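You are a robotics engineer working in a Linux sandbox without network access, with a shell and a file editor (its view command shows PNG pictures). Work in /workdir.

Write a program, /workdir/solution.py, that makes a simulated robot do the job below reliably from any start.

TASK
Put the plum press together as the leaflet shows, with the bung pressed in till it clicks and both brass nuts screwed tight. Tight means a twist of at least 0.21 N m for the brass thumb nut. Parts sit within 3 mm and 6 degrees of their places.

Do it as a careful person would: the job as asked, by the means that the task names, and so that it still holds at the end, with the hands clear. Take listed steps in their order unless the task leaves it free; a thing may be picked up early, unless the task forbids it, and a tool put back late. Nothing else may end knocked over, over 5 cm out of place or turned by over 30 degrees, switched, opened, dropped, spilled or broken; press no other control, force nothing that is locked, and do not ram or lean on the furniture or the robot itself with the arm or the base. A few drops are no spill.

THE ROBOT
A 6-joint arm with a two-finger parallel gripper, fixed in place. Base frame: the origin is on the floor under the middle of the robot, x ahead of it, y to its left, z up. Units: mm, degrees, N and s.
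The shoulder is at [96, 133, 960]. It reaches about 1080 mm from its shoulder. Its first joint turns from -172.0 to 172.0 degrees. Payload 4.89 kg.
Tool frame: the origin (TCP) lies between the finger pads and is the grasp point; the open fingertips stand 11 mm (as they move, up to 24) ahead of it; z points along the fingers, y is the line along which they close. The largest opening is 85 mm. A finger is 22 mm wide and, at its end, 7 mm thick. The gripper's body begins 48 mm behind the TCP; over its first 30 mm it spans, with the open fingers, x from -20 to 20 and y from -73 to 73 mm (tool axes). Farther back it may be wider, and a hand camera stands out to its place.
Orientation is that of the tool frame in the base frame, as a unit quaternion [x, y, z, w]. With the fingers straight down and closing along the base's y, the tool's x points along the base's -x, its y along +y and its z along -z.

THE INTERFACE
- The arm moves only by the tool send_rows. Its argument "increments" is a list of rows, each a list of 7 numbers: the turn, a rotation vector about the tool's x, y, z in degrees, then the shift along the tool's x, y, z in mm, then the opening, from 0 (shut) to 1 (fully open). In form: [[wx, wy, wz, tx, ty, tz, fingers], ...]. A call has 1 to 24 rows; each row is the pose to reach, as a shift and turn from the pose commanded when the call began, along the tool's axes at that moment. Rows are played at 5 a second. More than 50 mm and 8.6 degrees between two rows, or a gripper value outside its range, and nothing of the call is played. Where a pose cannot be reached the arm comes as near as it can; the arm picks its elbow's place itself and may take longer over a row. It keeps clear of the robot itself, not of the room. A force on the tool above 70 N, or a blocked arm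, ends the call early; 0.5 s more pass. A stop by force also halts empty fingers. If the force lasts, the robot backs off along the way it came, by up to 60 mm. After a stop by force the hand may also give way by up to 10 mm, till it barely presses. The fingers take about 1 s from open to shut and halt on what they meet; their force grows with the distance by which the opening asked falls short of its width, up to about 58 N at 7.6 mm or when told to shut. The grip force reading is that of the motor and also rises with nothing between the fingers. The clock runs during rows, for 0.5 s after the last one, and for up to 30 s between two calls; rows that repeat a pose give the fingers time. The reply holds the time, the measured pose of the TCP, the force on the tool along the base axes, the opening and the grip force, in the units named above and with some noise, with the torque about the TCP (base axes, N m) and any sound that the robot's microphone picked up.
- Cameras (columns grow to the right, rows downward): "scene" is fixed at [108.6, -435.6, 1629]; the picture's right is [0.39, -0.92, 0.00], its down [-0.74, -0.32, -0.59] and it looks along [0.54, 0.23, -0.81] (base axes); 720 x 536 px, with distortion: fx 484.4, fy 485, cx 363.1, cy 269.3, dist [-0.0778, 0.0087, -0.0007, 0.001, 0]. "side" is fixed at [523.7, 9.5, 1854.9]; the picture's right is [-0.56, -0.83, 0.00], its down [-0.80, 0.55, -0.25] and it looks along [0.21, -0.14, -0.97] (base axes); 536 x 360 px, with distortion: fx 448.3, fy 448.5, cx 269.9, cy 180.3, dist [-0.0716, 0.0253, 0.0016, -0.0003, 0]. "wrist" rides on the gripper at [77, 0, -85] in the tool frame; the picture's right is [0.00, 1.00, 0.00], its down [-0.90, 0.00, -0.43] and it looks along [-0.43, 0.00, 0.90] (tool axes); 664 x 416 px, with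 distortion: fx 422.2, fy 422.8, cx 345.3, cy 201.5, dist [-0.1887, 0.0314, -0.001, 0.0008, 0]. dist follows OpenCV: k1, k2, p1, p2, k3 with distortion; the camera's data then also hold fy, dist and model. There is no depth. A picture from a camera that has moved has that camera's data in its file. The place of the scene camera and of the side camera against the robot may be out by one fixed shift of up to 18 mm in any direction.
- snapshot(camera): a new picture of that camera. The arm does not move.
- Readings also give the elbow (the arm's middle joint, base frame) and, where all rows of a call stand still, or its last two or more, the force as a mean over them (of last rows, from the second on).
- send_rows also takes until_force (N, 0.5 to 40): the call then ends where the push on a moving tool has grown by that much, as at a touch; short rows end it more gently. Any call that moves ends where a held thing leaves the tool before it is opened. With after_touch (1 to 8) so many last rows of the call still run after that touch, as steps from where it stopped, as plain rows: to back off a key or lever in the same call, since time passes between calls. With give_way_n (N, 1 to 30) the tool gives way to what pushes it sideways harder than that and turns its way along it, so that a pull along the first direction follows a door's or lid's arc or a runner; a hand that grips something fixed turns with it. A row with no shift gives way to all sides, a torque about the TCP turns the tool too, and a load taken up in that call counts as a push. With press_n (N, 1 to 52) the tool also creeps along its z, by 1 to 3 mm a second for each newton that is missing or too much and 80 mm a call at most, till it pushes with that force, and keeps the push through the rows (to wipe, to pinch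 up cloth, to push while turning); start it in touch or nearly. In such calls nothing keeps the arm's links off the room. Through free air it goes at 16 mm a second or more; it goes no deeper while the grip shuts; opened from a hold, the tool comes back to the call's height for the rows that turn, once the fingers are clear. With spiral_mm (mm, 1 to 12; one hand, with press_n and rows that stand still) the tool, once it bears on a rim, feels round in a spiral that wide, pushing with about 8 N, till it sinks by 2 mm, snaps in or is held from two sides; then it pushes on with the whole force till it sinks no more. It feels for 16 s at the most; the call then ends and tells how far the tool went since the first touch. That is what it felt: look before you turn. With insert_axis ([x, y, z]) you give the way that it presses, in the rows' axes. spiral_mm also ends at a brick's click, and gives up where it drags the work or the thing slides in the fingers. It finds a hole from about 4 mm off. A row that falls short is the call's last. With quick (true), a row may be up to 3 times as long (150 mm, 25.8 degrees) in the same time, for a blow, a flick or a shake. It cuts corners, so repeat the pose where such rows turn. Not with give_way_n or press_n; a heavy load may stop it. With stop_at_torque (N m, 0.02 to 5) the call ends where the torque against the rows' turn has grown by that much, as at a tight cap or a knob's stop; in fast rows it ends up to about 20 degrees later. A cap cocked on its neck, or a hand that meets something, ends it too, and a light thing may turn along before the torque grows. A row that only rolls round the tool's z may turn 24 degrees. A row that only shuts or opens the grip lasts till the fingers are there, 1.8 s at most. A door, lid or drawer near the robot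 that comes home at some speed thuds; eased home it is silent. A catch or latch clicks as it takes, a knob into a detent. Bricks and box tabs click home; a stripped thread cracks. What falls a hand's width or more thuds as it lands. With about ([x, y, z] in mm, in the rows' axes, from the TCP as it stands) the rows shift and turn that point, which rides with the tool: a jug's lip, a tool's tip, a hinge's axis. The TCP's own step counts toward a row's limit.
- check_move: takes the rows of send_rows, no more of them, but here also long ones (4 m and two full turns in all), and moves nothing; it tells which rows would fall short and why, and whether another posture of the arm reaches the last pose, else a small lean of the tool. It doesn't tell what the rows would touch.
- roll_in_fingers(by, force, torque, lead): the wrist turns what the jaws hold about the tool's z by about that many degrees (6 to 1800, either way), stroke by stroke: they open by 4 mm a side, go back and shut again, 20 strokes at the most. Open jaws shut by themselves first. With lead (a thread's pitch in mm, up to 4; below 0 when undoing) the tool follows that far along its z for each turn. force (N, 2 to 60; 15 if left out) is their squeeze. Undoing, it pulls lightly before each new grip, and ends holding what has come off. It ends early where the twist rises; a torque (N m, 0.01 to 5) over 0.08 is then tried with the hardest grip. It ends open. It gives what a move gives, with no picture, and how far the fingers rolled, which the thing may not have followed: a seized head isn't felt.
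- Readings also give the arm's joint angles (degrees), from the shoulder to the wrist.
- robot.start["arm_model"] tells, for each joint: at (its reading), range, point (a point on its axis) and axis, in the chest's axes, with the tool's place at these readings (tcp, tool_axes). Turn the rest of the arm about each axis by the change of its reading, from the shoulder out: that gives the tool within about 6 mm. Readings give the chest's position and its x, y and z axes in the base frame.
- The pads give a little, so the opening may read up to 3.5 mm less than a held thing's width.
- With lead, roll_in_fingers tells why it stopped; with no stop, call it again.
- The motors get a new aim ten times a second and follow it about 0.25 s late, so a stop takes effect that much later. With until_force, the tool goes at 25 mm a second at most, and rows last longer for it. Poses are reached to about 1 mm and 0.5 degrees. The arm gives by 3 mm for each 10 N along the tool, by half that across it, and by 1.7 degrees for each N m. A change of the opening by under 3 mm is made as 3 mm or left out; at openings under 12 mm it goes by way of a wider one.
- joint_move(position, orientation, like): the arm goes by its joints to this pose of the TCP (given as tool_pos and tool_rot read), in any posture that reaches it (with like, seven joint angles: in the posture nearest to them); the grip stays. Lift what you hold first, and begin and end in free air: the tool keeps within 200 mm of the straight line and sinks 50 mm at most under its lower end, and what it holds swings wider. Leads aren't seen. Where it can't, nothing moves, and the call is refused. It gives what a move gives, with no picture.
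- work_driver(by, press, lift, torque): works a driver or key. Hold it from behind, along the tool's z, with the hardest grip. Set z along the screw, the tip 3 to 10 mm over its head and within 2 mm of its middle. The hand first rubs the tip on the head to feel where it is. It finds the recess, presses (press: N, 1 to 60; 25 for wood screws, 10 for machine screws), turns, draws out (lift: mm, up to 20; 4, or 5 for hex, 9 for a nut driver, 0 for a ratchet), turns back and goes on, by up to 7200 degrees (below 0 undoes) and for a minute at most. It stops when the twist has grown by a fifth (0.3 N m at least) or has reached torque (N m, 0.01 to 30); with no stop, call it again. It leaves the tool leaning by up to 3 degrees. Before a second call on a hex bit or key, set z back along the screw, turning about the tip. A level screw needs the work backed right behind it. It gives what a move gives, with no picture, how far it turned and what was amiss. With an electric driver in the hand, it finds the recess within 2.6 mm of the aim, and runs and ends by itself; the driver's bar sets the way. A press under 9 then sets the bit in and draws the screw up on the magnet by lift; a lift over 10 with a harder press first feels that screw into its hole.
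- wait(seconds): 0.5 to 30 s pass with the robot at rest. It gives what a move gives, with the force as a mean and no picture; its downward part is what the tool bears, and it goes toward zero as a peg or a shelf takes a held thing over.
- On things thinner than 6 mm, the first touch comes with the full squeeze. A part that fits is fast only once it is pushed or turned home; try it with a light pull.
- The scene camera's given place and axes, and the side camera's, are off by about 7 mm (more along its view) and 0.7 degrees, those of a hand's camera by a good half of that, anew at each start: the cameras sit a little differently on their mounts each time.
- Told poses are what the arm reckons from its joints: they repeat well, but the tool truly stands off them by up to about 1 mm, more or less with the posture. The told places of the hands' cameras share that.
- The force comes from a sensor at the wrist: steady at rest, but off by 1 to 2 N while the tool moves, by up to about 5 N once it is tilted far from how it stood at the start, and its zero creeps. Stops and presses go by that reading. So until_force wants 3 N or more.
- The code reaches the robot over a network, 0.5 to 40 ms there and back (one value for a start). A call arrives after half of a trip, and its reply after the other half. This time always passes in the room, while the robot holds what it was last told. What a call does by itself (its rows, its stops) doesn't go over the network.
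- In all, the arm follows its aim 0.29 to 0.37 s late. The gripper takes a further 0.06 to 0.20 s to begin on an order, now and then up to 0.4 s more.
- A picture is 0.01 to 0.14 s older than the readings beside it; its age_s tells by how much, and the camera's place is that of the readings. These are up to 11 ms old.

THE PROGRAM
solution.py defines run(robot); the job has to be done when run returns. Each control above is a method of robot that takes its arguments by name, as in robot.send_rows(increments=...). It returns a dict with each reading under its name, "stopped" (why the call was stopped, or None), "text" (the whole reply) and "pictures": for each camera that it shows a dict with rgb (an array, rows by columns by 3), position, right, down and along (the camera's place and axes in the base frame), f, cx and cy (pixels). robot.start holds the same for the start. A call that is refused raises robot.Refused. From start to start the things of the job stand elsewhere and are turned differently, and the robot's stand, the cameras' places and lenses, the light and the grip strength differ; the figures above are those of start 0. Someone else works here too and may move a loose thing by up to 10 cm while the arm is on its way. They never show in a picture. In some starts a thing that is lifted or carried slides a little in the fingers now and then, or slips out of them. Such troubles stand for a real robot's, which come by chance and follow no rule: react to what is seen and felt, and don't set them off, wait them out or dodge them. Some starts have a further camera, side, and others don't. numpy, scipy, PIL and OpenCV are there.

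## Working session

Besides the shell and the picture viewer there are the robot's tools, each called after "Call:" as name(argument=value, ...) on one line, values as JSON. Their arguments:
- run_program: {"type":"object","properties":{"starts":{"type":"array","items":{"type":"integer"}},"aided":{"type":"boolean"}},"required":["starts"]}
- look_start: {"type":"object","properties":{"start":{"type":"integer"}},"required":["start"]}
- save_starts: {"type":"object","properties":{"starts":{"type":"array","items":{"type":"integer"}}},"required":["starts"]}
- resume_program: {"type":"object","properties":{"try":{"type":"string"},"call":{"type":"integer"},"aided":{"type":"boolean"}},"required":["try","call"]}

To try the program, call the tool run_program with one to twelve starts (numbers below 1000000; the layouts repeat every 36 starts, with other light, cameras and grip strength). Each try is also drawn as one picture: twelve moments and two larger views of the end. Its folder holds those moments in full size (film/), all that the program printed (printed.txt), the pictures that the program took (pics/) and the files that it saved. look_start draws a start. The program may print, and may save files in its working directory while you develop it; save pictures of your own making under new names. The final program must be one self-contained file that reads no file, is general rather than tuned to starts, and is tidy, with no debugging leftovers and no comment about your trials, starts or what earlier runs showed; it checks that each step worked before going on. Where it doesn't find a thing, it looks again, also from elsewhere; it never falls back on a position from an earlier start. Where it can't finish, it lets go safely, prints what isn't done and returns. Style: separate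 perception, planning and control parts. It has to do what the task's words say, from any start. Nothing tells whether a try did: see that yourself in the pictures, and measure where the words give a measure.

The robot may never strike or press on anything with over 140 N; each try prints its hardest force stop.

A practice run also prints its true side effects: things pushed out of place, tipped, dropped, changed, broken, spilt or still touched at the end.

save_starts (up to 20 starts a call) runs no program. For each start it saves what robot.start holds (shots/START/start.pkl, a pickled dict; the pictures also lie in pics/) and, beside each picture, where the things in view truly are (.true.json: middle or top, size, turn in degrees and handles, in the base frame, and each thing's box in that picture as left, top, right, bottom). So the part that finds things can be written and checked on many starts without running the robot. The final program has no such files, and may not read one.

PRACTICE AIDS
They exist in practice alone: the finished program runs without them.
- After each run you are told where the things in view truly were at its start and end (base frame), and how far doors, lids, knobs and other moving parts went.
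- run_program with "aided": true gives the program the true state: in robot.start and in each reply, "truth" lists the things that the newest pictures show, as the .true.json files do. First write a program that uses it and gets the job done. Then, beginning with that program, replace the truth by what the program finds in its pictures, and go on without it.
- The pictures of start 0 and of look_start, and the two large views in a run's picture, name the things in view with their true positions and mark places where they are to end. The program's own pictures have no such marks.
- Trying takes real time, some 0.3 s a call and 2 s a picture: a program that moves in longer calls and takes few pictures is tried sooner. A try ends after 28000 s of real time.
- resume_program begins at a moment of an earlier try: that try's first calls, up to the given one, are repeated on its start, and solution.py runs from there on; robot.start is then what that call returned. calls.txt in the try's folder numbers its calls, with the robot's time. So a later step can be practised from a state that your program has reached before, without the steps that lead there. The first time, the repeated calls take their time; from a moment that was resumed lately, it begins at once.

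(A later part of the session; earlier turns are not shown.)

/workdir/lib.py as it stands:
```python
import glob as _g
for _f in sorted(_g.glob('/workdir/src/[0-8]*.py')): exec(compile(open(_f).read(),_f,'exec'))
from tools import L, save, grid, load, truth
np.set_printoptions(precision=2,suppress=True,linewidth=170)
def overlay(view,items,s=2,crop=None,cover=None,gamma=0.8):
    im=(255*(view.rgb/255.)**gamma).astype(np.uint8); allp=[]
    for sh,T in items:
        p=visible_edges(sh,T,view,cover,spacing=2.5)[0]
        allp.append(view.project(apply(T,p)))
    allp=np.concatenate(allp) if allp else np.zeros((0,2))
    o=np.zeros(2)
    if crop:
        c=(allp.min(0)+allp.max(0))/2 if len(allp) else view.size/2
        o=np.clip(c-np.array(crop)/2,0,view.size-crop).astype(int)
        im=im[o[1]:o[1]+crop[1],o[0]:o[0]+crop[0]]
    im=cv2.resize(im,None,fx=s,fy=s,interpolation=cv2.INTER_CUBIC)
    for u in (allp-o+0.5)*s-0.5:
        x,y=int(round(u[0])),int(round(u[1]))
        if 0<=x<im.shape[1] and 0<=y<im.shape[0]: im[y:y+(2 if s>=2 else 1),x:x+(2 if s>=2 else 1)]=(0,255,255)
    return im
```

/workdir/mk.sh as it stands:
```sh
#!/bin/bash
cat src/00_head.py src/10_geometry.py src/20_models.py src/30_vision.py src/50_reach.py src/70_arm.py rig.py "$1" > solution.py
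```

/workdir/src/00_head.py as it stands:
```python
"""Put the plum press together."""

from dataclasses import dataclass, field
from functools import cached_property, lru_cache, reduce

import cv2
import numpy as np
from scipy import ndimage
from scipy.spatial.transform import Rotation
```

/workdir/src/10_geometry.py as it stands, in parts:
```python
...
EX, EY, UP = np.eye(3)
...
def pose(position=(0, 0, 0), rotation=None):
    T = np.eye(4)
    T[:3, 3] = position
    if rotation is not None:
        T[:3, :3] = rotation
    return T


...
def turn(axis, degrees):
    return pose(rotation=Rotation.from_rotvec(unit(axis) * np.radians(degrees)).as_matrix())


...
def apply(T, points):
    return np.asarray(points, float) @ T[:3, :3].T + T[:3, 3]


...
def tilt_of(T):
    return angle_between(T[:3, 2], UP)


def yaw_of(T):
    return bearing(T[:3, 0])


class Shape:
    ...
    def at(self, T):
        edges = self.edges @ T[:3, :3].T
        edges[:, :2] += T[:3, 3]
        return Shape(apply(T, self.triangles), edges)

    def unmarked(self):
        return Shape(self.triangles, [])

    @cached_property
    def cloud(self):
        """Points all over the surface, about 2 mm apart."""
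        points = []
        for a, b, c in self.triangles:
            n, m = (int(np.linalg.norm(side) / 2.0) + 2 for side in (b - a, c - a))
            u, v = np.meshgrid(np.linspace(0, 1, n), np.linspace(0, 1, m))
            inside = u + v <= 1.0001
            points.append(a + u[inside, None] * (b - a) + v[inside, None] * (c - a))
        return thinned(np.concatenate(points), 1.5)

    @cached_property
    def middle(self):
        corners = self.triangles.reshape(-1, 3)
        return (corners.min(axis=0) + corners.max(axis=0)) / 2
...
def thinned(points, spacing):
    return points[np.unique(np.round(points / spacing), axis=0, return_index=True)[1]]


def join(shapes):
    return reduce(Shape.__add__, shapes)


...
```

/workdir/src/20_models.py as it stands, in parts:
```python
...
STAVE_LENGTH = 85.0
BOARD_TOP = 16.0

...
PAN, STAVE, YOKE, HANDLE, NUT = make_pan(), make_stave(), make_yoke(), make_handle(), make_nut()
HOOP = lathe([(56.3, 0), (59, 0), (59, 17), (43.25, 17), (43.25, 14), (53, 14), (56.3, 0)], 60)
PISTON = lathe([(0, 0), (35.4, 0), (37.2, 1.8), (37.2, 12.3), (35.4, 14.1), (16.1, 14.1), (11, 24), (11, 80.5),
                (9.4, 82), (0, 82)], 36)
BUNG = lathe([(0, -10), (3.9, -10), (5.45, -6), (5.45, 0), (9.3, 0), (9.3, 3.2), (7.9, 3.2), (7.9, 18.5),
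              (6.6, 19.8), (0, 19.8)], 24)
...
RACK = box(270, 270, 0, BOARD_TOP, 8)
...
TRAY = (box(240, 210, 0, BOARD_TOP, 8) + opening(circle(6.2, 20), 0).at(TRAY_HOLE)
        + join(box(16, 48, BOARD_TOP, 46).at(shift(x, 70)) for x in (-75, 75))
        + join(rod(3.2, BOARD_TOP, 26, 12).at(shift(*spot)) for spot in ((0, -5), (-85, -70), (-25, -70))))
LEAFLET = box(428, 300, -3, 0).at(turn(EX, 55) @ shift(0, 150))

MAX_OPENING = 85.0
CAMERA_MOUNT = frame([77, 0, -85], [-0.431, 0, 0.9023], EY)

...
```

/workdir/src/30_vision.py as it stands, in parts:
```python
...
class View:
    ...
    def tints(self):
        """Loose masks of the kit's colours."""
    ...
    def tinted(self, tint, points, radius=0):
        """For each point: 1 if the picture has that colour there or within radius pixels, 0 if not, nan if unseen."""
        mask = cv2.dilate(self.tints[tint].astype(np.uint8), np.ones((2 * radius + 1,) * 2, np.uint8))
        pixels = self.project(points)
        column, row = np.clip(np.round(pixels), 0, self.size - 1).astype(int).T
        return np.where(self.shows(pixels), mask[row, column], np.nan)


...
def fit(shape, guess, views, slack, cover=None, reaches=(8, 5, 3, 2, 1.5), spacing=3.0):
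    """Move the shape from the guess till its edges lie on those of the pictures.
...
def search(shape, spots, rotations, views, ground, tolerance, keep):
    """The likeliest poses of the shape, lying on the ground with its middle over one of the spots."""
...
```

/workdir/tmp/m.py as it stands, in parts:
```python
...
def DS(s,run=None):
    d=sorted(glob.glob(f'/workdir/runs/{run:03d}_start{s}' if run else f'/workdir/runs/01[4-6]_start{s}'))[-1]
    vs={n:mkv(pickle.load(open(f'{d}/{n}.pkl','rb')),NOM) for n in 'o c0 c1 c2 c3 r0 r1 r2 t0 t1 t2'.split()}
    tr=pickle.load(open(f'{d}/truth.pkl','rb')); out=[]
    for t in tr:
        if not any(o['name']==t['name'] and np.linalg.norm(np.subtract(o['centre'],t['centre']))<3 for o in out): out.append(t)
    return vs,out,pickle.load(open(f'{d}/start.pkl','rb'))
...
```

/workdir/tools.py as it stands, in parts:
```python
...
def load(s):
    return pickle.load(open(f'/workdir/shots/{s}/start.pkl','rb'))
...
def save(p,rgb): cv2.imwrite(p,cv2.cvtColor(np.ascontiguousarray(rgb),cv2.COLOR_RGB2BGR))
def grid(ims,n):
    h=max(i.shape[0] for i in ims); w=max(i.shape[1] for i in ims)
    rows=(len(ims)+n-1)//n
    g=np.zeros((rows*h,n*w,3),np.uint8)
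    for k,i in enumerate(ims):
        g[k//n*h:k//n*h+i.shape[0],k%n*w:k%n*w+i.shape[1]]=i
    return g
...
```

```bash
cd /workdir; cat tools.py; cat tmp/m.py; cat exp11.py; cat tmp/a.py; python -c "
import json
print(json.dumps(json.load(open('shots/1/pics/000_scene.true.json')))[:2500])" ; ls shots/1 shots/1/pics
```

```text
import pickle, json, numpy as np, cv2
def load(s):
    return pickle.load(open(f'/workdir/shots/{s}/start.pkl','rb'))
def truth(s):
    out=[]
    import glob
    for f in sorted(glob.glob(f'/workdir/shots/{s}/pics/*.true.json')):
        for t in json.load(open(f))['things']:
            if not any(o['name']==t['name'] and o['centre']==t['centre'] for o in out): out.append(t)
    return out
def save(p,rgb): cv2.imwrite(p,cv2.cvtColor(np.ascontiguousarray(rgb),cv2.COLOR_RGB2BGR))
def grid(ims,n):
    h=max(i.shape[0] for i in ims); w=max(i.shape[1] for i in ims)
    rows=(len(ims)+n-1)//n
    g=np.zeros((rows*h,n*w,3),np.uint8)
    for k,i in enumerate(ims):
        g[k//n*h:k//n*h+i.shape[0],k%n*w:k%n*w+i.shape[1]]=i
    return g
def proj(cam,P):
    P=np.atleast_2d(np.asarray(P,float))-np.asarray(cam['position'])
    x=P@np.asarray(cam['right']); y=P@np.asarray(cam['down']); z=P@np.asarray(cam['along'])
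    x=x/z;y=y/z; k1,k2,p1,p2,k3=cam['dist']; r2=x*x+y*y
    f=1+k1*r2+k2*r2*r2+k3*r2**3
    xd=x*f+2*p1*x*y+p2*(r2+2*x*x); yd=y*f+p1*(r2+2*y*y)+2*p2*x*y
    return np.stack([cam['f']*xd+cam['cx'],cam['fy']*yd+cam['cy']],1)
def ortho(cam,c,yaw,w,h,z,s=1.0):
    a=np.radians(yaw); u=np.array([np.cos(a),np.sin(a),0]); v=np.array([np.sin(a),-np.cos(a),0])
    X,Y=np.meshgrid((np.arange(int(w*s))/s-w/2),(np.arange(int(h*s))/s-h/2))
    P=np.array([c[0],c[1],z])+X[...,None]*u+Y[...,None]*v
    uv=proj(cam,P.reshape(-1,3)).reshape(X.shape+(2,)).astype(np.float32)
    return cv2.remap(cam['rgb'],uv[...,0],uv[...,1],cv2.INTER_CUBIC)
def L(run,name):
    import glob
    d=glob.glob(f'/workdir/runs/{run:03d}_*')[0]
    return pickle.load(open(f'{d}/{name}.pkl','rb'))
def show(run,names,n=3,out='a',s=1):
    ims=[]
    for k in names:
        im=L(run,k)['rgb'].copy()
        if s!=1: im=cv2.resize(im,None,fx=s,fy=s,interpolation=cv2.INTER_CUBIC)
        cv2.putText(im,k,(5,20),0,0.6,(255,0,255),1); ims.append(im)
    save(f'/workdir/tmp/{out}.png',grid(ims,n))
def LS(run,start,name):
    return pickle.load(open(f'/workdir/runs/{run:03d}_start{start}/{name}.pkl','rb'))
import sys; sys.path.insert(0,'/workdir')
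from lib import *
exec(open('/workdir/rig.py').read())
M0=NOM@twist([-1.61,1.06,10.73,-0.19,-0.08,0.22])
def V(n,run=6): return mkv(L(run,n),M0)
def vortho(v,T,w,h,s=2,z=0):
    X,Y=np.meshgrid(np.arange(int(w*s))/s-w/2,h/2-np.arange(int(h*s))/s)
    P=apply(T,np.stack([X,Y,0*X+z],-1)); uv=v.project(P)
    im=cv2.remap(v.rgb,uv[...,0].astype(np.float32),uv[...,1].astype(np.float32),cv2.INTER_CUBIC)
    return (255*(im/255.)**0.7).astype(np.uint8)
def ticks(im,w,h,s=2,step=20):
    im=im.copy()
    for x in range(-int(w/2)//step*step,int(w/2),step):
        for y in range(-int(h/2)//step*step,int(h/2),step):
            u,v=int((x+w/2)*s),int((h/2-y)*s)
            if 0<=u<im.shape[1] and 0<=v<im.shape[0]: cv2.circle(im,(u,v),2 if (x%100==0 and y%100==0) else 1,(255,0,255) if x*y==0 else (0,255,255),-1)
    return im
from tools import LS
import pickle,time,glob
def DS(s,run=None):
    d=sorted(glob.glob(f'/workdir/runs/{run:03d}_start{s}' if run else f'/workdir/runs/01[4-6]_start{s}'))[-1]
    vs={n:mkv(pickle.load(open(f'{d}/{n}.pkl','rb')),NOM) for n in 'o c0 c1 c2 c3 r0 r1 r2 t0 t1 t2'.split()}
    tr=pickle.load(open(f'{d}/truth.pkl','rb')); out=[]
    for t in tr:
        if not any(o['name']==t['name'] and np.linalg.norm(np.subtract(o['centre'],t['centre']))<3 for o in out): out.append(t)
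    return vs,out,pickle.load(open(f'{d}/start.pkl','rb'))
def disc(c,r,step,r0=0):
    g=np.stack(np.meshgrid(*[np.arange(-r,r+.1,step)]*2),-1).reshape(-1,2); d=np.linalg.norm(g,axis=1); return g[(d<=r)&(d>=r0)]+np.asarray(c)[:2]
def run(robot):
    g=Rig(robot); tr=robot.start['truth']; g.opening=85
    def get(n): return [t for t in tr if n in t['name']]
    pickle.dump(dict(pictures=robot.start['pictures'],truth=tr),open('start.pkl','wb'))
    p=get('pan'); P=np.array(p[0]['centre'],float) if p else np.array([690,-245,800.]); P[2]=780
    b=bearing(P-SHOULDER)
    def view(name,t,yaw,pitch,d):
        T=looking_at(t,yaw,pitch,d)
        while not reachable(T) and pitch>35: pitch-=3; T=looking_at(t,yaw,pitch,d)
        z=max(1000,g.aim[2,3],T[2,3])
        if min(g.aim[2,3],T[2,3])<1000: g.go(raised(g.aim,max(0.1,1000-g.aim[2,3])),raised(T,max(0.1,1000-T[2,3])),T)
        else: g.go(T)
        g.snap(name); all_truth.extend(g.truth or [])
    all_truth=list(tr)
    view('o',P,b,68,600)
    tr=all_truth; p=get('pan')[-1]; pan=upright([*p['centre'][:2],740],p['yaw'])@shift(0,18,0); P=apply(pan,[0,0,40])
    view('c0',P,b-75,62,320); view('c1',P,b,42,340); view('c2',P,b+75,62,320); view('c3',P,b,85,300)
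    st={tuple(t['centre']) for t in get('stave')}; st=np.array(sorted(st)); yaw=get('stave')[0]['yaw']; yaw=-135+wrap(yaw+135,180)
    R=upright([*st.mean(0)[:2],760],yaw)@shift(-67.5,0,0); n=yaw+90
    view('r0',apply(R,[-30,40,0]),n+45,62,420); view('r1',apply(R,[-20,30,0]),n,64,430); view('r2',apply(R,[0,30,0]),n-30,58,420)
    y=get('yoke')[-1]; yaw=-135+wrap(y['yaw']+135,180); Y=upright([*y['centre'][:2],760],yaw)@shift(0,-70,0); n=yaw+90
    view('t0',apply(Y,[0,30,0]),n+30,62,400); view('t1',apply(Y,[10,40,0]),n,82,420); view('t2',apply(Y,[20,30,0]),n-40,62,400)
    pickle.dump(all_truth,open('truth.pkl','wb'))
exec(open('/workdir/tmp/m.py').read())
for s in (1,8,10,11,19,28):
    vs,tr,st=DS(s); t0=time.time(); o=vs['o']
    p=[t for t in tr if 'pan' in t['name']][0]; true=upright([*p['centre'][:2],740],p['yaw'])@shift(0,18,0)
    spots=disc([690,-245],400,5); P=np.column_stack([spots,np.full(len(spots),765)])
    red=np.nanmean([o.tinted('red',P+40*heading(a)) for a in range(0,360,45)],axis=0)
    spots=spots[red>0.6]
    flat=lambda xy:np.full(np.shape(xy)[:-1],740.)
    c=search(PAN,spots,[turn(UP,a)[:3,:3] for a in range(0,360,6)],[o],flat,3,6); t1=time.time()
    fs=[fit(PAN,T,[o],(10,10,0,0,0,10)) for T in c]; f=max(fs,key=lambda f:f.score)
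    print(s,len(spots),[round(x.score,2) for x in fs],untwist(inverse(true)@f.pose),round(t1-t0,1),round(time.time()-t1,1))
    C=[vs[n] for n in ('o','c0','c1','c2','c3')]; t1=time.time()
    f,m=calibrate(PAN,f.pose,C,NOM,(14,12,10,8,6,4,3,2,1.5,1.5)); print('   ',f.score,untwist(inverse(true)@f.pose),untwist(inverse(NOM)@m),round(time.time()-t1,1))
    print('   ',[ (round(g.score,2),untwist(inverse(f.pose)@g.pose)[[0,1,5]]) for g in [fit(PAN,f.pose,[v],(2,2,0,0,0,2),reaches=(3,2,1.5)) for v in C]])
    pickle.dump((f.pose,m),open(f'tmp/cal{s}.pkl','wb'))
{"time_s": 0.0, "things": [{"name": "plum press pan", "centre": [754.0, -306.0, 823.0], "size": [212.0, 188.0, 166.0], "yaw": 147.0, "tilt": 0, "foot_top_z": [740.0, 906.0], "box": [221, 162, 330, 268]}, {"name": "press stave", "centre": [856.0, -64.0, 786.0], "size": [22.0, 8.0, 85.0], "yaw": -135.0, "tilt": 0, "foot_top_z": [744.0, 829.0], "box": [303, 296, 313, 332]}, {"name": "press stave", "centre": [817.0, -103.0, 786.0], "size": [22.0, 8.0, 85.0], "yaw": -135.0, "tilt": 0, "foot_top_z": [744.0, 829.0], "box": [308, 273, 317, 308]}, {"name": "press stave", "centre": [891.0, -99.0, 786.0], "size": [22.0, 8.0, 85.0], "yaw": -135.0, "tilt": 0, "foot_top_z": [744.0, 829.0], "box": [274, 295, 286, 331]}, {"name": "press stave", "centre": [852.0, -138.0, 786.0], "size": [22.0, 8.0, 85.0], "yaw": -135.0, "tilt": 0, "foot_top_z": [744.0, 829.0], "box": [280, 271, 291, 307]}, {"name": "press stave", "centre": [926.0, -134.0, 786.0], "size": [22.0, 8.0, 85.0], "yaw": -135.0, "tilt": 0, "foot_top_z": [744.0, 829.0], "box": [245, 293, 259, 329]}, {"name": "press stave", "centre": [887.0, -173.0, 786.0], "size": [22.0, 8.0, 85.0], "yaw": -135.0, "tilt": 0, "foot_top_z": [744.0, 829.0], "box": [252, 270, 265, 305]}, {"name":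 "press stave", "centre": [962.0, -170.0, 786.0], "size": [22.0, 8.0, 85.0], "yaw": -135.0, "tilt": 0, "foot_top_z": [744.0, 829.0], "box": [217, 292, 232, 328]}, {"name": "press stave", "centre": [923.0, -209.0, 786.0], "size": [22.0, 8.0, 85.0], "yaw": -135.0, "tilt": 0, "foot_top_z": [744.0, 829.0], "box": [224, 268, 239, 304]}, {"name": "press stave", "centre": [997.0, -205.0, 786.0], "size": [22.0, 8.0, 85.0], "yaw": -135.0, "tilt": 0, "foot_top_z": [744.0, 829.0], "box": [188, 290, 206, 326]}, {"name": "press stave", "centre": [958.0, -244.0, 786.0], "size": [22.0, 8.0, 85.0], "yaw": -135.0, "tilt": 0, "foot_top_z": [744.0, 829.0], "box": [197, 267, 213, 303]}, {"name": "press hoop", "centre": [1078.0, -52.0, 764.0], "size": [119.0, 119.0, 17.0], "yaw": 169.0, "tilt": 0, "foot_top_z": [756.0, 773.0], "box": [164, 367, 241, 439]}, {"name": "press piston", "centre": [978.0, 90.0, 792.0], "size": [74.0, 74.0, 82.0], "yaw": 77.0, "tilt": 26, "foot_top_z": [733.0, 851.0], "box": [283, 394, 332, 443]}, {"name": "press yoke", "centre": [580.0, -537.0, 812.0], "size": [210.0, 24.0, 104.0], "yaw": -135.0, "tilt": 0, "foot_top_z": [760.0, 864.0], "box": [270, 112, 296, 167]}, {"name": "press handle", "centre": [527.0, -484.0, 764.0], "size": [136.0
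shots/1:
pics
start.pkl

shots/1/pics:
000_scene.json
000_scene.png
000_scene.true.json
000_side.json
000_side.png
000_side.true.json
000_wrist.json
000_wrist.png
000_wrist.true.json
```

View /workdir/start0/pics/000_scene.png

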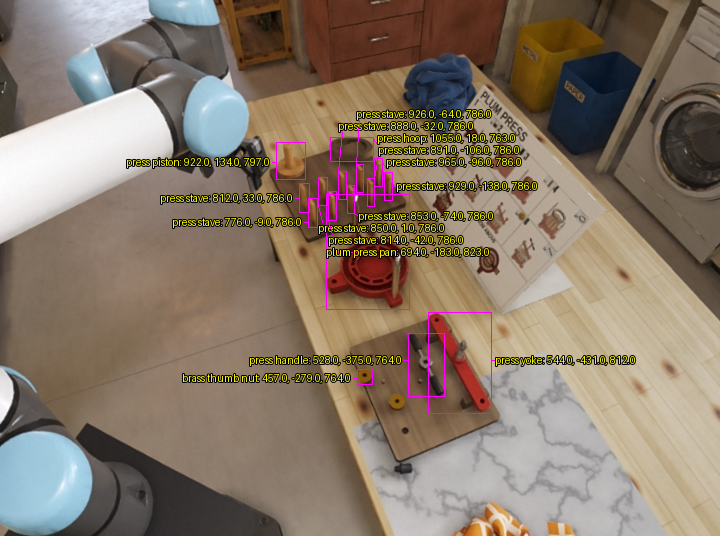

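```bash
cd /workdir; cat > tmp/a.py <<'E'
exec(open('/workdir/tmp/m.py').read())
ims=[]
for s in (1,11):
    vs,tr,st=DS(s)
    ims+=[vs[n].rgb for n in ('o','r1','t1')]
save('tmp/a.png',grid(ims,3))
E
python tmp/a.py
```

```text
(no output)
```

View /workdir/tmp/a.png

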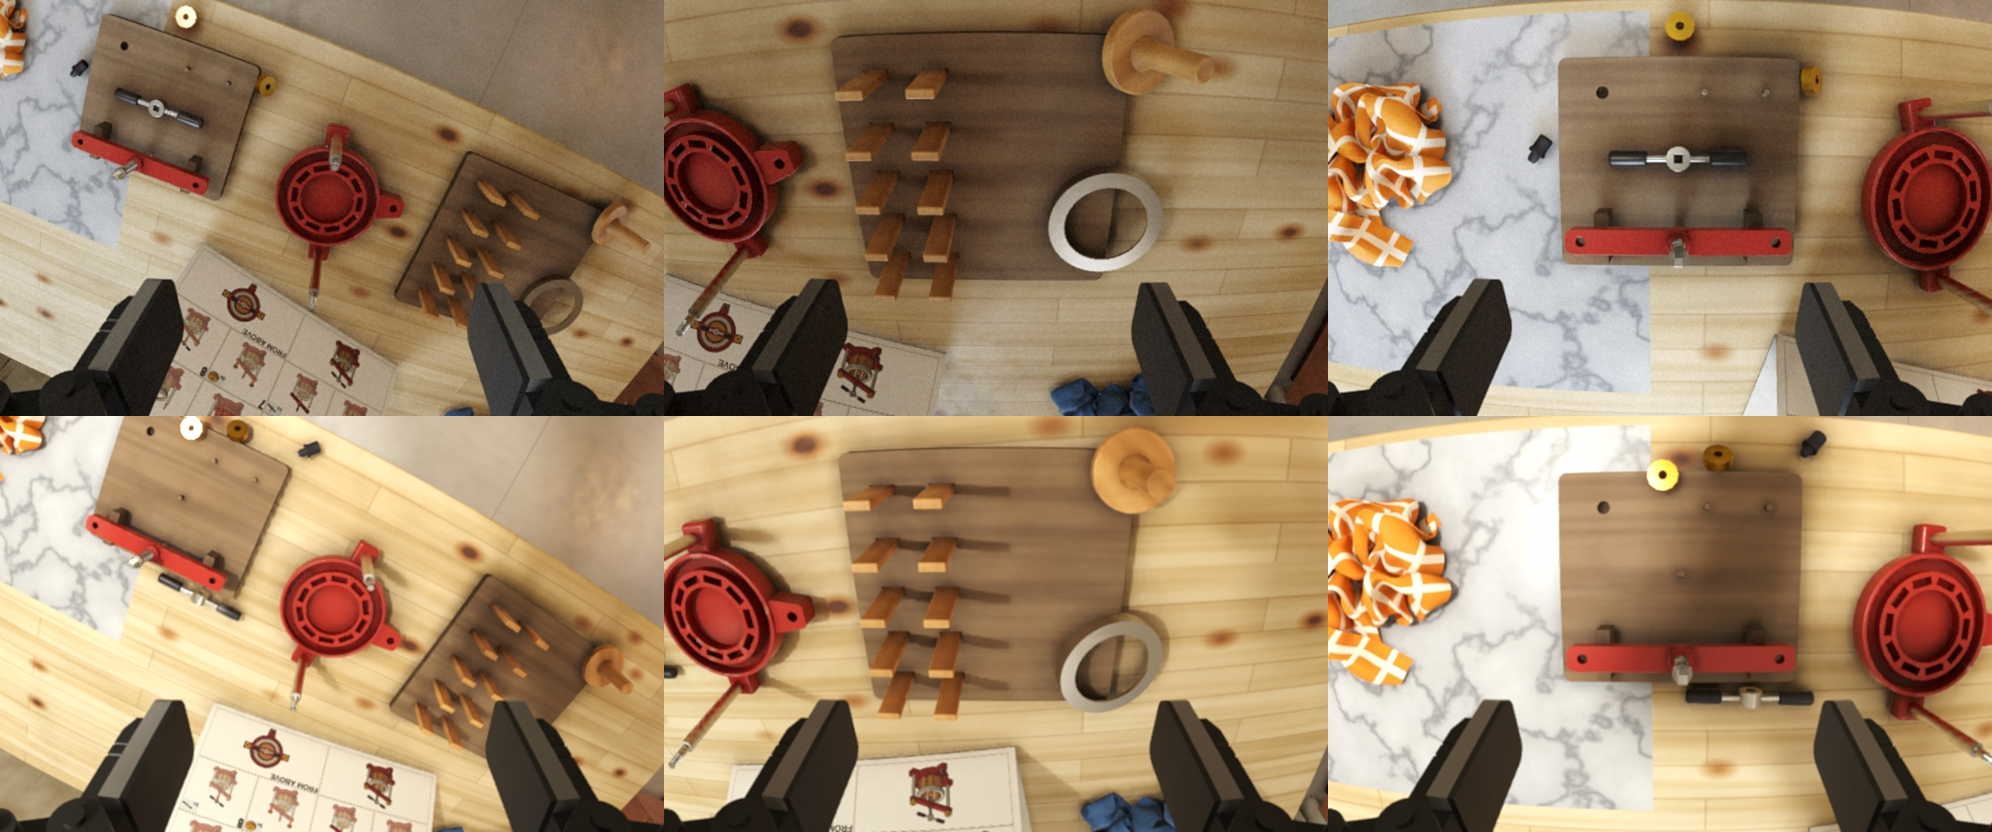

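```bash
cd /workdir; cat > tmp/a.py <<'E'
exec(open('/workdir/tmp/m.py').read())
ims=[]
for s in (1,11,28):
    vs,tr,st=DS(s)
    for n in ('o','c0','c2','t1'):
        v=vs[n]; im=(v.rgb*0.5).astype(np.uint8)
        for k,c in (('walnut',(0,90,0)),('paper',(160,160,255)),('beech',(255,150,80)),('red',(255,0,0)),('brass',(255,255,0)),('black',(0,0,255))):
            im[v.tints[k]]=c
        ims.append(cv2.resize(im,None,fx=0.7,fy=0.7,interpolation=cv2.INTER_AREA))
save('tmp/a.png',grid(ims,4))
E
python tmp/a.py
```

```text
(no output)
```

View /workdir/tmp/a.png

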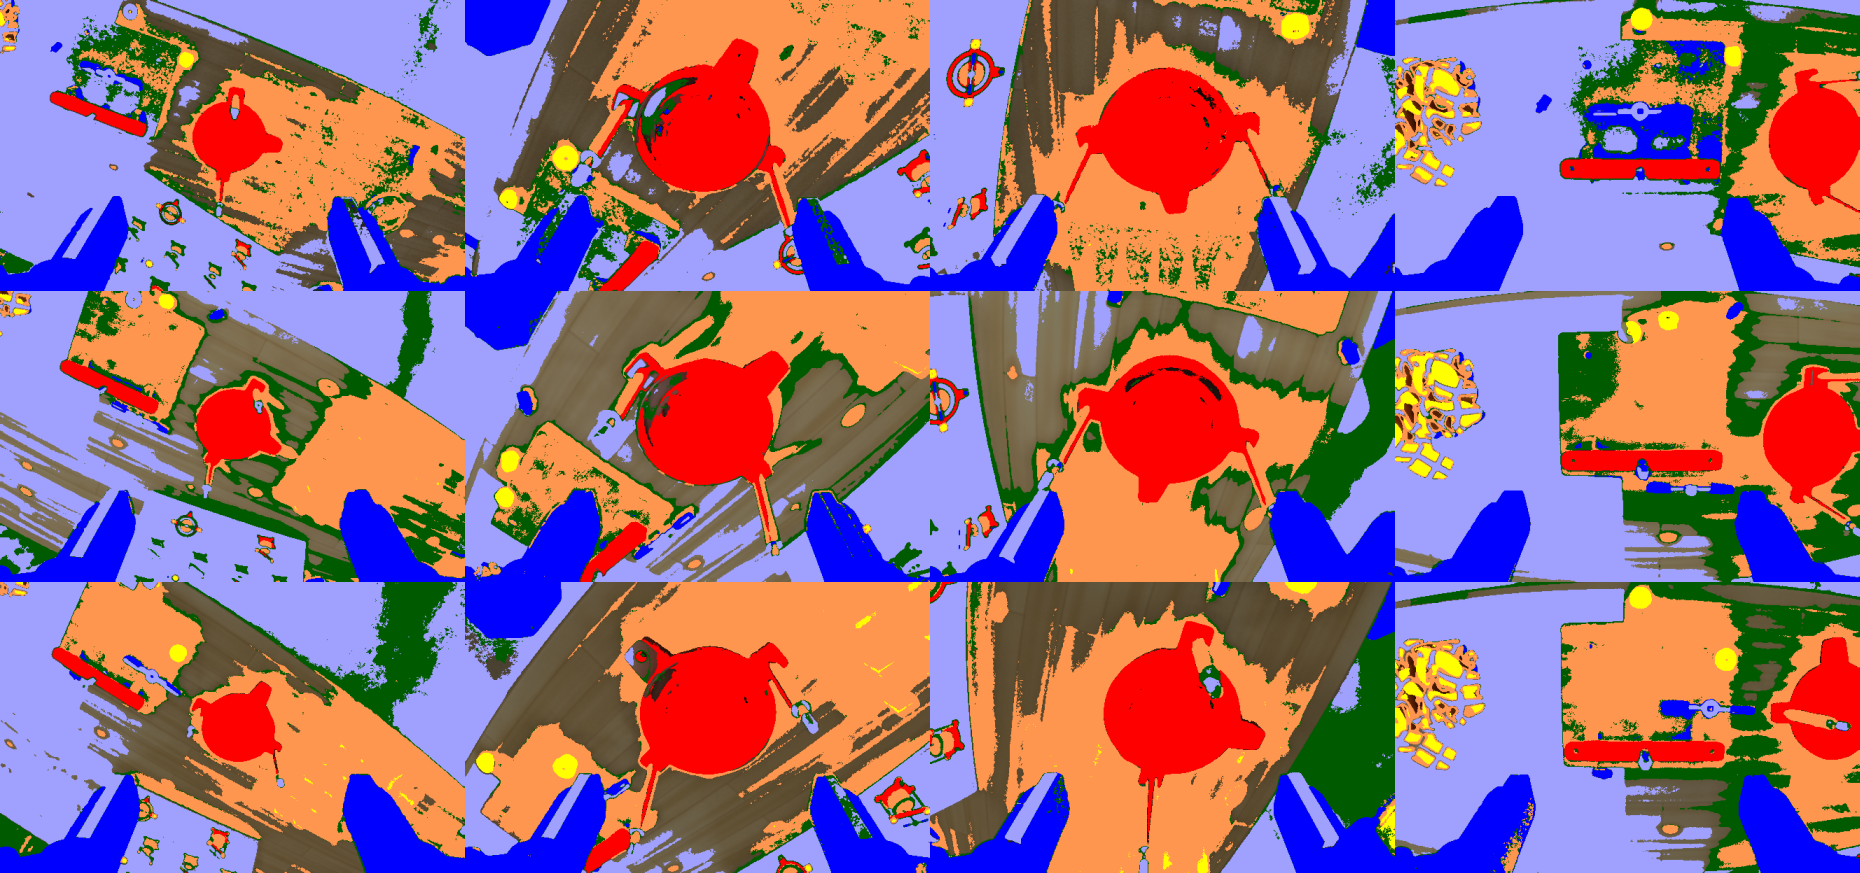

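```bash
cd /workdir; python - <<'E'
import re
p='src/20_models.py'; s=open(p).read()
s=s.replace('''MAX_OPENING = 85.0
''','''

@dataclass(frozen=True, eq=False)
class Kind:
    """A sort of thing: how it looks, and how it may lie.

    period is the turn about its z that brings it onto itself, 0 for a round thing. rests are the (pitch, roll)
    it is usually found at, falls those it may have after a fall. score is what a fit must reach to be believed.
    """
    name: str
    shape: Shape
    tint: str
    period: float
    score: float
    rests: tuple = ((0, 0),)
    falls: tuple = ()


def attitudes(pitches, rolls=(0,)):
    return tuple((pitch, roll) for pitch in pitches for roll in rolls)


Pan = Kind("pan", PAN, "red", 360, 0.3)
Rack = Kind("rack", RACK, "walnut", 90, 0.3)
Tray = Kind("tray", TRAY, "walnut", 360, 0.3)
Leaflet = Kind("leaflet", LEAFLET, "paper", 360, 0.3)
Bung = Kind("bung", BUNG, "black", 0, 0.3, attitudes(range(0, 181, 20)))
Stave = Kind("stave", STAVE, "beech", 180, 0.3, falls=attitudes(range(0, 91, 10), (90,)) + attitudes(range(10, 91, 10)))
Hoop = Kind("hoop", HOOP, "steel", 0, 0.3, attitudes((0, 8, 15)), attitudes((22, 30, 40, 165, 180)))
Piston = Kind("piston", PISTON, "beech", 0, 0.3, attitudes((0, 9, 18, 27)), attitudes((36, 45, 90, 100, 110)))
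Yoke = Kind("yoke", YOKE, "red", 180, 0.3, falls=attitudes((-14, 0, 14), range(0, 121, 20)))
Handle = Kind("handle", HANDLE, "black", 180, 0.3, attitudes((0, 8), (0, 90)), attitudes((15, 25), (0, 90)))
Nut = Kind("nut", NUT, "brass", 0, 0.3, attitudes(range(0, 181, 22)))

MAX_OPENING = 85.0
''')
s=s.replace("BOARD_TOP = 16.0","TABLE, BOARD_TOP = 740.0, 16.0")
open(p,'w').write(s)
E
cat > src/40_scene.py <<'E'
# ======================================================================
# Perception: the things on the table
# ======================================================================


@dataclass(eq=False)
class Thing:
    kind: Kind
    pose: np.ndarray
    score: float = 1.0

    @property
    def middle(self):
        return apply(self.pose, self.kind.shape.middle)


def disc(centre, radius, step):
    grid = np.stack(np.meshgrid(*[np.arange(-radius, radius + 0.1, step)] * 2), -1).reshape(-1, 2)
    return grid[np.linalg.norm(grid, axis=1) <= radius] + np.asarray(centre)[:2]


def rotations(kind, lies, step):
    """The kind's rotations at these attitudes, so close that its points move by about step mm between them."""
    found = []
    for pitch, roll in lies:
        R = turn(EY, pitch) @ turn(EX, roll)
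        span = kind.period if pitch == roll == 0 else 360
        arm = kind.shape.radius * (1 if kind.period else np.sin(np.radians(pitch)))
        count = max(1, int(np.radians(span) * arm / step))
        found += [(turn(UP, span * k / count) @ R)[:3, :3] for k in range(count)]
    return found


class Scene:
    """All that has been found, and the ground that it stands on."""

    def __init__(self):
        self.things = []

    def all(self, *kinds):
        return [thing for thing in self.things if thing.kind in kinds]

    def ground(self, xy):
        height = np.full(np.shape(xy)[:-1], TABLE)
        for board in self.all(Rack, Tray):
            local = (xy - board.pose[:2, 3]) @ board.pose[:2, :2]
            height[np.all(np.abs(local) < board.kind.shape.triangles.max(axis=(0, 1))[:2], axis=-1)] = TABLE + BOARD_TOP
        return height

    def cover(self, place, radius, but=None):
        """The shapes round a place that may hide what is there."""
        near = [thing.kind.shape.at(thing.pose) for thing in self.things if thing is not but
                and np.linalg.norm((thing.middle - place)[:2]) < radius + thing.kind.shape.radius + 120]
        return join(near) if near else None

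    def candidates(self, kind, views, spots, lies, tolerance, keep):
        """Fits of the kind round those of the spots that have its colour, the best first."""
        height = self.ground(spots) + min(kind.shape.middle[2], 20) + 8
        shown = np.array([view.tinted(kind.tint, np.column_stack([spots, height]), int(0.5 * kind.shape.radius))
                          for view in views])
        spots = spots[np.nansum(shown, axis=0) > 0.55 * np.isfinite(shown).sum(axis=0)]
        guesses = search(kind.shape, spots, rotations(kind, lies, 2.2 * tolerance), views, self.ground, tolerance, keep)
        return guesses
E
cat > tmp/a.py <<'E'
exec(open('/workdir/tmp/m.py').read())
ims=[]
for s in (1,8,10,11,19,28):
    vs,tr,st=DS(s); pan,m=pickle.load(open(f'tmp/cal{s}.pkl','rb'))
    for v in vs.values(): v.camera=v.tool@m
    sc=Scene(); sc.things.append(Thing(Pan,pan)); C=[vs[n] for n in ('o','c0','c1','c2','c3')]
    items=[]
    for kind in (Rack,Tray,Leaflet):
        t0=time.time(); spots=disc(pan[:3,3],420,9); spots=spots[np.linalg.norm(spots-pan[:2,3],axis=1)>170]
        c=Scene().candidates(kind,C,spots,kind.rests,5,10); t1=time.time()
        fs=sorted([fit(kind.shape,T,C,(15,15,0,0,0,10),sc.cover(T[:3,3],300),(12,8,5,3,2,1.5),5) for T in c],key=lambda f:-f.score)
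        print(s,kind.name,[(round(f.score,2),f.count,*np.round(f.pose[:2,3]).astype(int).tolist(),round(yaw_of(f.pose))) for f in fs[:4]],round(t1-t0,1),round(time.time()-t1,1))
        items.append((kind.shape,fs[0].pose))
    ims.append(overlay(vs['o'],items,1))
save('tmp/a.png',grid(ims,3))
E
python tmp/a.py
```

```text
1 rack [(0.54, 520, 954, -106, 45), (0.54, 520, 954, -106, 45), (0.54, 518, 954, -106, 45), (0.54, 520, 954, -106, 45)] 6.0 0.4
1 tray [(0.38, 640, 922, -117, -45), (0.36, 702, 530, -488, -135), (0.36, 626, 922, -96, -135), (0.36, 705, 530, -488, -135)] 14.8 0.5
1 leaflet [(0.36, 316, 931, -442, -152), (0.36, 317, 931, -442, -152), (0.35, 286, 940, -437, -152), (0.34, 259, 957, -428, -152)] 22.1 0.3
8 rack [(0.46, 516, 883, 36, 45), (0.45, 518, 883, 36, 45), (0.45, 514, 883, 36, 45), (0.36, 521, 871, 49, 45)] 5.2 0.4
8 tray [(0.33, 641, 852, 25, -45), (0.33, 642, 852, 25, -45), (0.31, 668, 460, -346, -135), (0.31, 663, 460, -346, -135)] 14.7 0.6
8 leaflet [(0.35, 394, 835, -295, -144), (0.33, 395, 838, -293, -144), (0.31, 342, 872, -268, -144), (0.31, 272, 920, -233, -145)] 22.6 0.3
10 rack [(0.61, 622, 845, -156, 42), (0.6, 623, 845, -155, 42), (0.48, 474, 391, -511, 45), (0.46, 494, 401, -520, 45)] 5.1 0.3
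10 tray [(0.49, 626, 425, -523, -135), (0.49, 623, 425, -523, -135), (0.45, 603, 425, -524, 45), (0.44, 611, 425, -523, 45)] 13.8 0.6
10 leaflet [(0.46, 239, 874, -424, -133), (0.46, 239, 874, -424, -133), (0.46, 238, 874, -424, -133), (0.44, 235, 881, -417, -133)] 26.2 0.3
11 rack [(0.56, 496, 922, -16, 41), (0.56, 496, 922, -16, 41), (0.47, 492, 911, -4, 41), (0.46, 472, 896, 14, 41)] 6.4 0.5
11 tray [(0.4, 612, 890, -24, -49), (0.38, 622, 909, -46, -49), (0.37, 759, 495, -382, -135), (0.36, 609, 883, -17, -49)] 17.7 0.6
11 leaflet [(0.45, 229, 953, -319, -131), (0.45, 229, 953, -319, -131), (0.44, 215, 930, -346, -131), (0.39, 164, 1046, -213, -131)] 26.8 0.4
19 rack [(0.49, 504, 847, 1, 45), (0.49, 501, 847, 1, 45), (0.39, 506, 835, 13, 45), (0.33, 551, 393, -371, 45)] 5.5 0.5
19 tray [(0.38, 633, 816, -10, -45), (0.36, 699, 425, -382, -135), (0.36, 695, 425, -382, -135), (0.34, 644, 816, 11, -135)] 16.3 0.8
19 leaflet [(0.41, 261, 823, -272, -136), (0.41, 324, 780, -313, -136), (0.41, 260, 822, -272, -136), (0.41, 317, 785, -308, -136)] 27.0 0.4
28 rack [(0.52, 557, 943, 42, 43), (0.52, 555, 943, 42, 43), (0.3, 306, 1114, -335, 49), (0.3, 495, 877, 113, 43)] 6.6 0.5
28 tray [(0.37, 688, 910, 33, -47), (0.34, 631, 530, -346, -135), (0.33, 668, 931, 11, -47), (0.31, 608, 530, -346, 45)] 17.0 0.6
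28 leaflet [(0.38, 185, 1019, -238, -131), (0.37, 187, 1026, -229, -131), (0.32, 202, 1041, -213, -131), (0.32, 199, 1041, -213, -131)] 25.6 0.4
```

View /workdir/tmp/a.png

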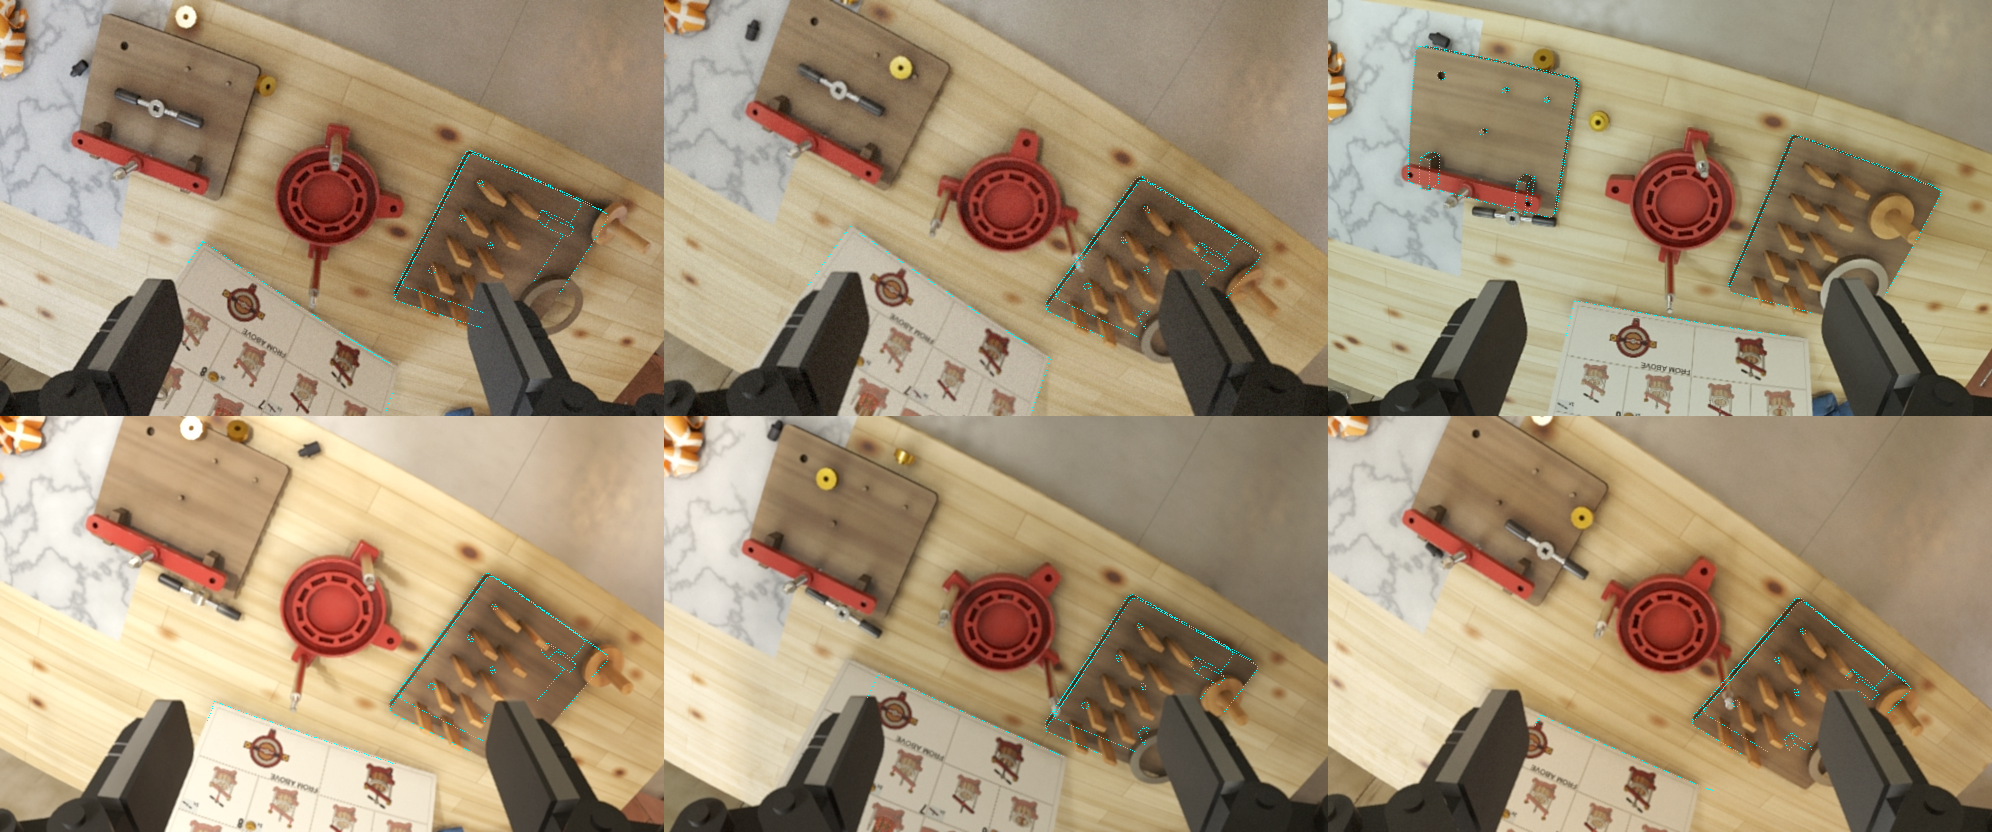

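```bash
cd /workdir; python - <<'E'
p='src/10_geometry.py'; s=open(p).read()
s=s.replace('''    @cached_property
    def middle(self):''','''    @cached_property
    def sketch(self):
        """Points all over the surface, about 6 mm apart."""
        return thinned(self.cloud, 6.0)

    @cached_property
    def middle(self):''')
open(p,'w').write(s)
p='src/00_head.py'; s=open(p).read()
s=s.replace("from scipy import ndimage\n","from scipy.spatial import cKDTree\n")
open(p,'w').write(s)
p='src/40_scene.py'; s=open(p).read()
s=s[:s.index("    def candidates")]+'''    def is_taken(self, kind, T):
        """Whether something else has been found in that very place."""
        others = [apply(thing.pose, thing.kind.shape.cloud) for thing in self.things
                  if thing.kind not in (Rack, Tray, Leaflet)
                  and np.linalg.norm(thing.middle - T[:3, 3]) < thing.kind.shape.radius + 2 * kind.shape.radius]
        return bool(others) and np.mean(cKDTree(np.concatenate(others)).query(apply(T, kind.shape.sketch))[0] < 3) > 0.5

    def candidates(self, kind, views, spots, lies, tolerance, keep):
        """Fits of the kind round those of the spots that have its colour, the best first."""
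        shape = kind.shape
        marks = np.column_stack([spots, self.ground(spots) + min(shape.middle[2], 20) + 8])
        shown = np.array([view.tinted(kind.tint, marks, int(min(0.5 * shape.radius, 25))) for view in views])
        spots = spots[np.nansum(shown, axis=0) > 0.55 * np.isfinite(shown).sum(axis=0)]
        slack = (10, 10, 0, 0, 0, 10) if len(lies) == 1 else (5, 5, 5, 15, 15, 15 if kind.period else 0)
        reaches = (2.5 * tolerance, 1.6 * tolerance, tolerance, 3, 2, 1.5)
        fits = [fit(shape, T, views, slack, self.cover(T[:3, 3], shape.radius), reaches, 3 + shape.radius / 80)
                for T in search(shape, spots, rotations(kind, lies, 2.2 * tolerance), views, self.ground, tolerance, keep)]
        return sorted(fits, key=lambda found: -found.score * found.count / (found.count + 60))
'''
open(p,'w').write(s)
E
cat > tmp/a.py <<'E'
exec(open('/workdir/tmp/m.py').read())
ims=[]
def desc(f): return (round(f.score,2),f.count,*np.round(f.pose[:3,3]).astype(int).tolist(),round(yaw_of(f.pose)),round(tilt_of(f.pose)))
for s in (1,8,10,11,19,28):
    vs,tr,st=DS(s); pan,m=pickle.load(open(f'tmp/cal{s}.pkl','rb'))
    for v in vs.values(): v.camera=v.tool@m
    sc=Scene(); sc.things.append(Thing(Pan,pan)); C=[vs[n] for n in ('o','c0','c1','c2','c3')]
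    for kind in (Rack,Tray,Leaflet):
        t0=time.time(); spots=disc(pan[:3,3],420,13); spots=spots[np.linalg.norm(spots-pan[:2,3],axis=1)>170]
        for b in sc.all(Rack,Tray): spots=spots[np.linalg.norm(spots-b.pose[:2,3],axis=1)>220]
        fs=sc.candidates(kind,C,spots,kind.rests,7,12)
        f=fit(kind.shape,fs[0].pose,list(vs.values()),(10,10,0,0,0,3),sc.cover(fs[0].pose[:3,3],200),(5,3,2,1.5),5)
        print(s,kind.name,[desc(f) for f in fs[:3]],desc(f),round(time.time()-t0,1))
        sc.things.append(Thing(kind,f.pose))
    pickle.dump([(t.kind.name,t.pose) for t in sc.things],open(f'tmp/fix{s}.pkl','wb'))
    ims.append(overlay(vs['o'],[(t.kind.shape,t.pose) for t in sc.things[1:]],1))
save('tmp/a.png',grid(ims,3))
E
python tmp/a.py
```

```text
1 rack [(0.54, 484, 954, -106, 740, 45, 0), (0.53, 487, 954, -106, 740, 45, 0), (0.53, 485, 954, -106, 740, 45, 0)] (0.44, 1215, 954, -107, 740, 45, 0) 4.7
1 tray [(0.36, 705, 530, -488, 740, -135, 0), (0.36, 712, 530, -488, 740, -135, 0), (0.36, 709, 530, -488, 740, -135, 0)] (0.33, 1719, 530, -488, 740, -135, 0) 6.3
1 leaflet [(0.38, 248, 931, -443, 742, -152, 0), (0.37, 228, 941, -438, 742, -152, 0), (0.36, 250, 931, -442, 742, -152, 0)] (0.31, 512, 931, -443, 742, -152, 0) 7.3
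8 rack [(0.46, 480, 883, 37, 740, 45, 0), (0.46, 483, 883, 36, 740, 45, 0), (0.46, 481, 883, 36, 740, 45, 0)] (0.34, 1159, 883, 37, 740, 45, 0) 4.6
8 tray [(0.31, 669, 460, -346, 740, -135, 0), (0.31, 669, 460, -346, 740, -135, 0), (0.31, 669, 460, -346, 740, -135, 0)] (0.26, 1643, 460, -346, 740, -135, 0) 6.0
8 leaflet [(0.35, 319, 835, -295, 742, -144, 0), (0.35, 319, 835, -295, 742, -144, 0), (0.31, 273, 872, -268, 742, -144, 0)] (0.32, 602, 834, -294, 742, -144, 0) 7.4
10 rack [(0.6, 579, 845, -156, 740, 42, 0), (0.6, 579, 845, -156, 740, 42, 0), (0.6, 581, 845, -155, 740, 42, 0)] (0.52, 1270, 846, -156, 740, 42, 0) 4.5
10 tray [(0.49, 627, 425, -523, 740, -135, 0), (0.49, 626, 425, -523, 740, -135, 0), (0.45, 607, 425, -524, 740, 45, 0)] (0.41, 1607, 425, -523, 740, -135, 0) 6.2
10 leaflet [(0.46, 191, 874, -424, 742, -133, 0), (0.46, 189, 874, -424, 742, -133, 0), (0.45, 186, 880, -418, 742, -133, 0)] (0.41, 453, 874, -425, 742, -133, 0) 7.2
11 rack [(0.57, 464, 922, -16, 740, 41, 0), (0.57, 463, 922, -16, 740, 41, 0), (0.57, 465, 922, -16, 740, 41, 0)] (0.47, 1192, 922, -16, 740, 41, 0) 4.5
11 tray [(0.38, 765, 495, -382, 740, -135, 0), (0.32, 705, 485, -373, 740, 45, 0), (0.23, 790, 498, -379, 740, -135, 0)] (0.35, 1767, 494, -382, 740, -135, 0) 5.6
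11 leaflet [(0.45, 184, 953, -319, 742, -131, 0), (0.45, 184, 953, -319, 742, -131, 0), (0.45, 185, 953, -319, 742, -131, 0)] (0.38, 437, 952, -320, 742, -131, 0) 6.3
19 rack [(0.49, 469, 847, 1, 740, 45, 0), (0.49, 474, 847, 1, 740, 45, 0), (0.33, 513, 393, -371, 740, 45, 0)] (0.41, 1145, 847, 1, 740, 45, 0) 4.0
19 tray [(0.36, 695, 425, -382, 740, -135, 0), (0.33, 684, 425, -382, 740, 45, 0), (0.28, 667, 417, -374, 740, 45, 0)] (0.32, 1668, 425, -382, 740, -135, 0) 5.5
19 leaflet [(0.42, 256, 779, -313, 742, -136, 0), (0.41, 260, 779, -313, 742, -136, 0), (0.41, 261, 779, -313, 742, -136, 0)] (0.39, 555, 780, -314, 742, -136, 0) 6.6
28 rack [(0.52, 520, 943, 42, 740, 43, 0), (0.52, 518, 943, 42, 740, 43, 0), (0.52, 520, 943, 42, 740, 43, 0)] (0.46, 1267, 943, 42, 740, 43, 0) 3.8
28 tray [(0.34, 626, 530, -346, 740, -135, 0), (0.34, 637, 530, -346, 740, -135, 0), (0.34, 631, 530, -346, 740, -135, 0)] (0.33, 1684, 531, -346, 740, -135, 0) 5.2
28 leaflet [(0.38, 149, 1026, -230, 742, -131, 0), (0.38, 149, 1026, -230, 742, -131, 0), (0.37, 149, 1026, -230, 742, -131, 0)] (0.26, 376, 1027, -229, 742, -131, 0) 6.4
```

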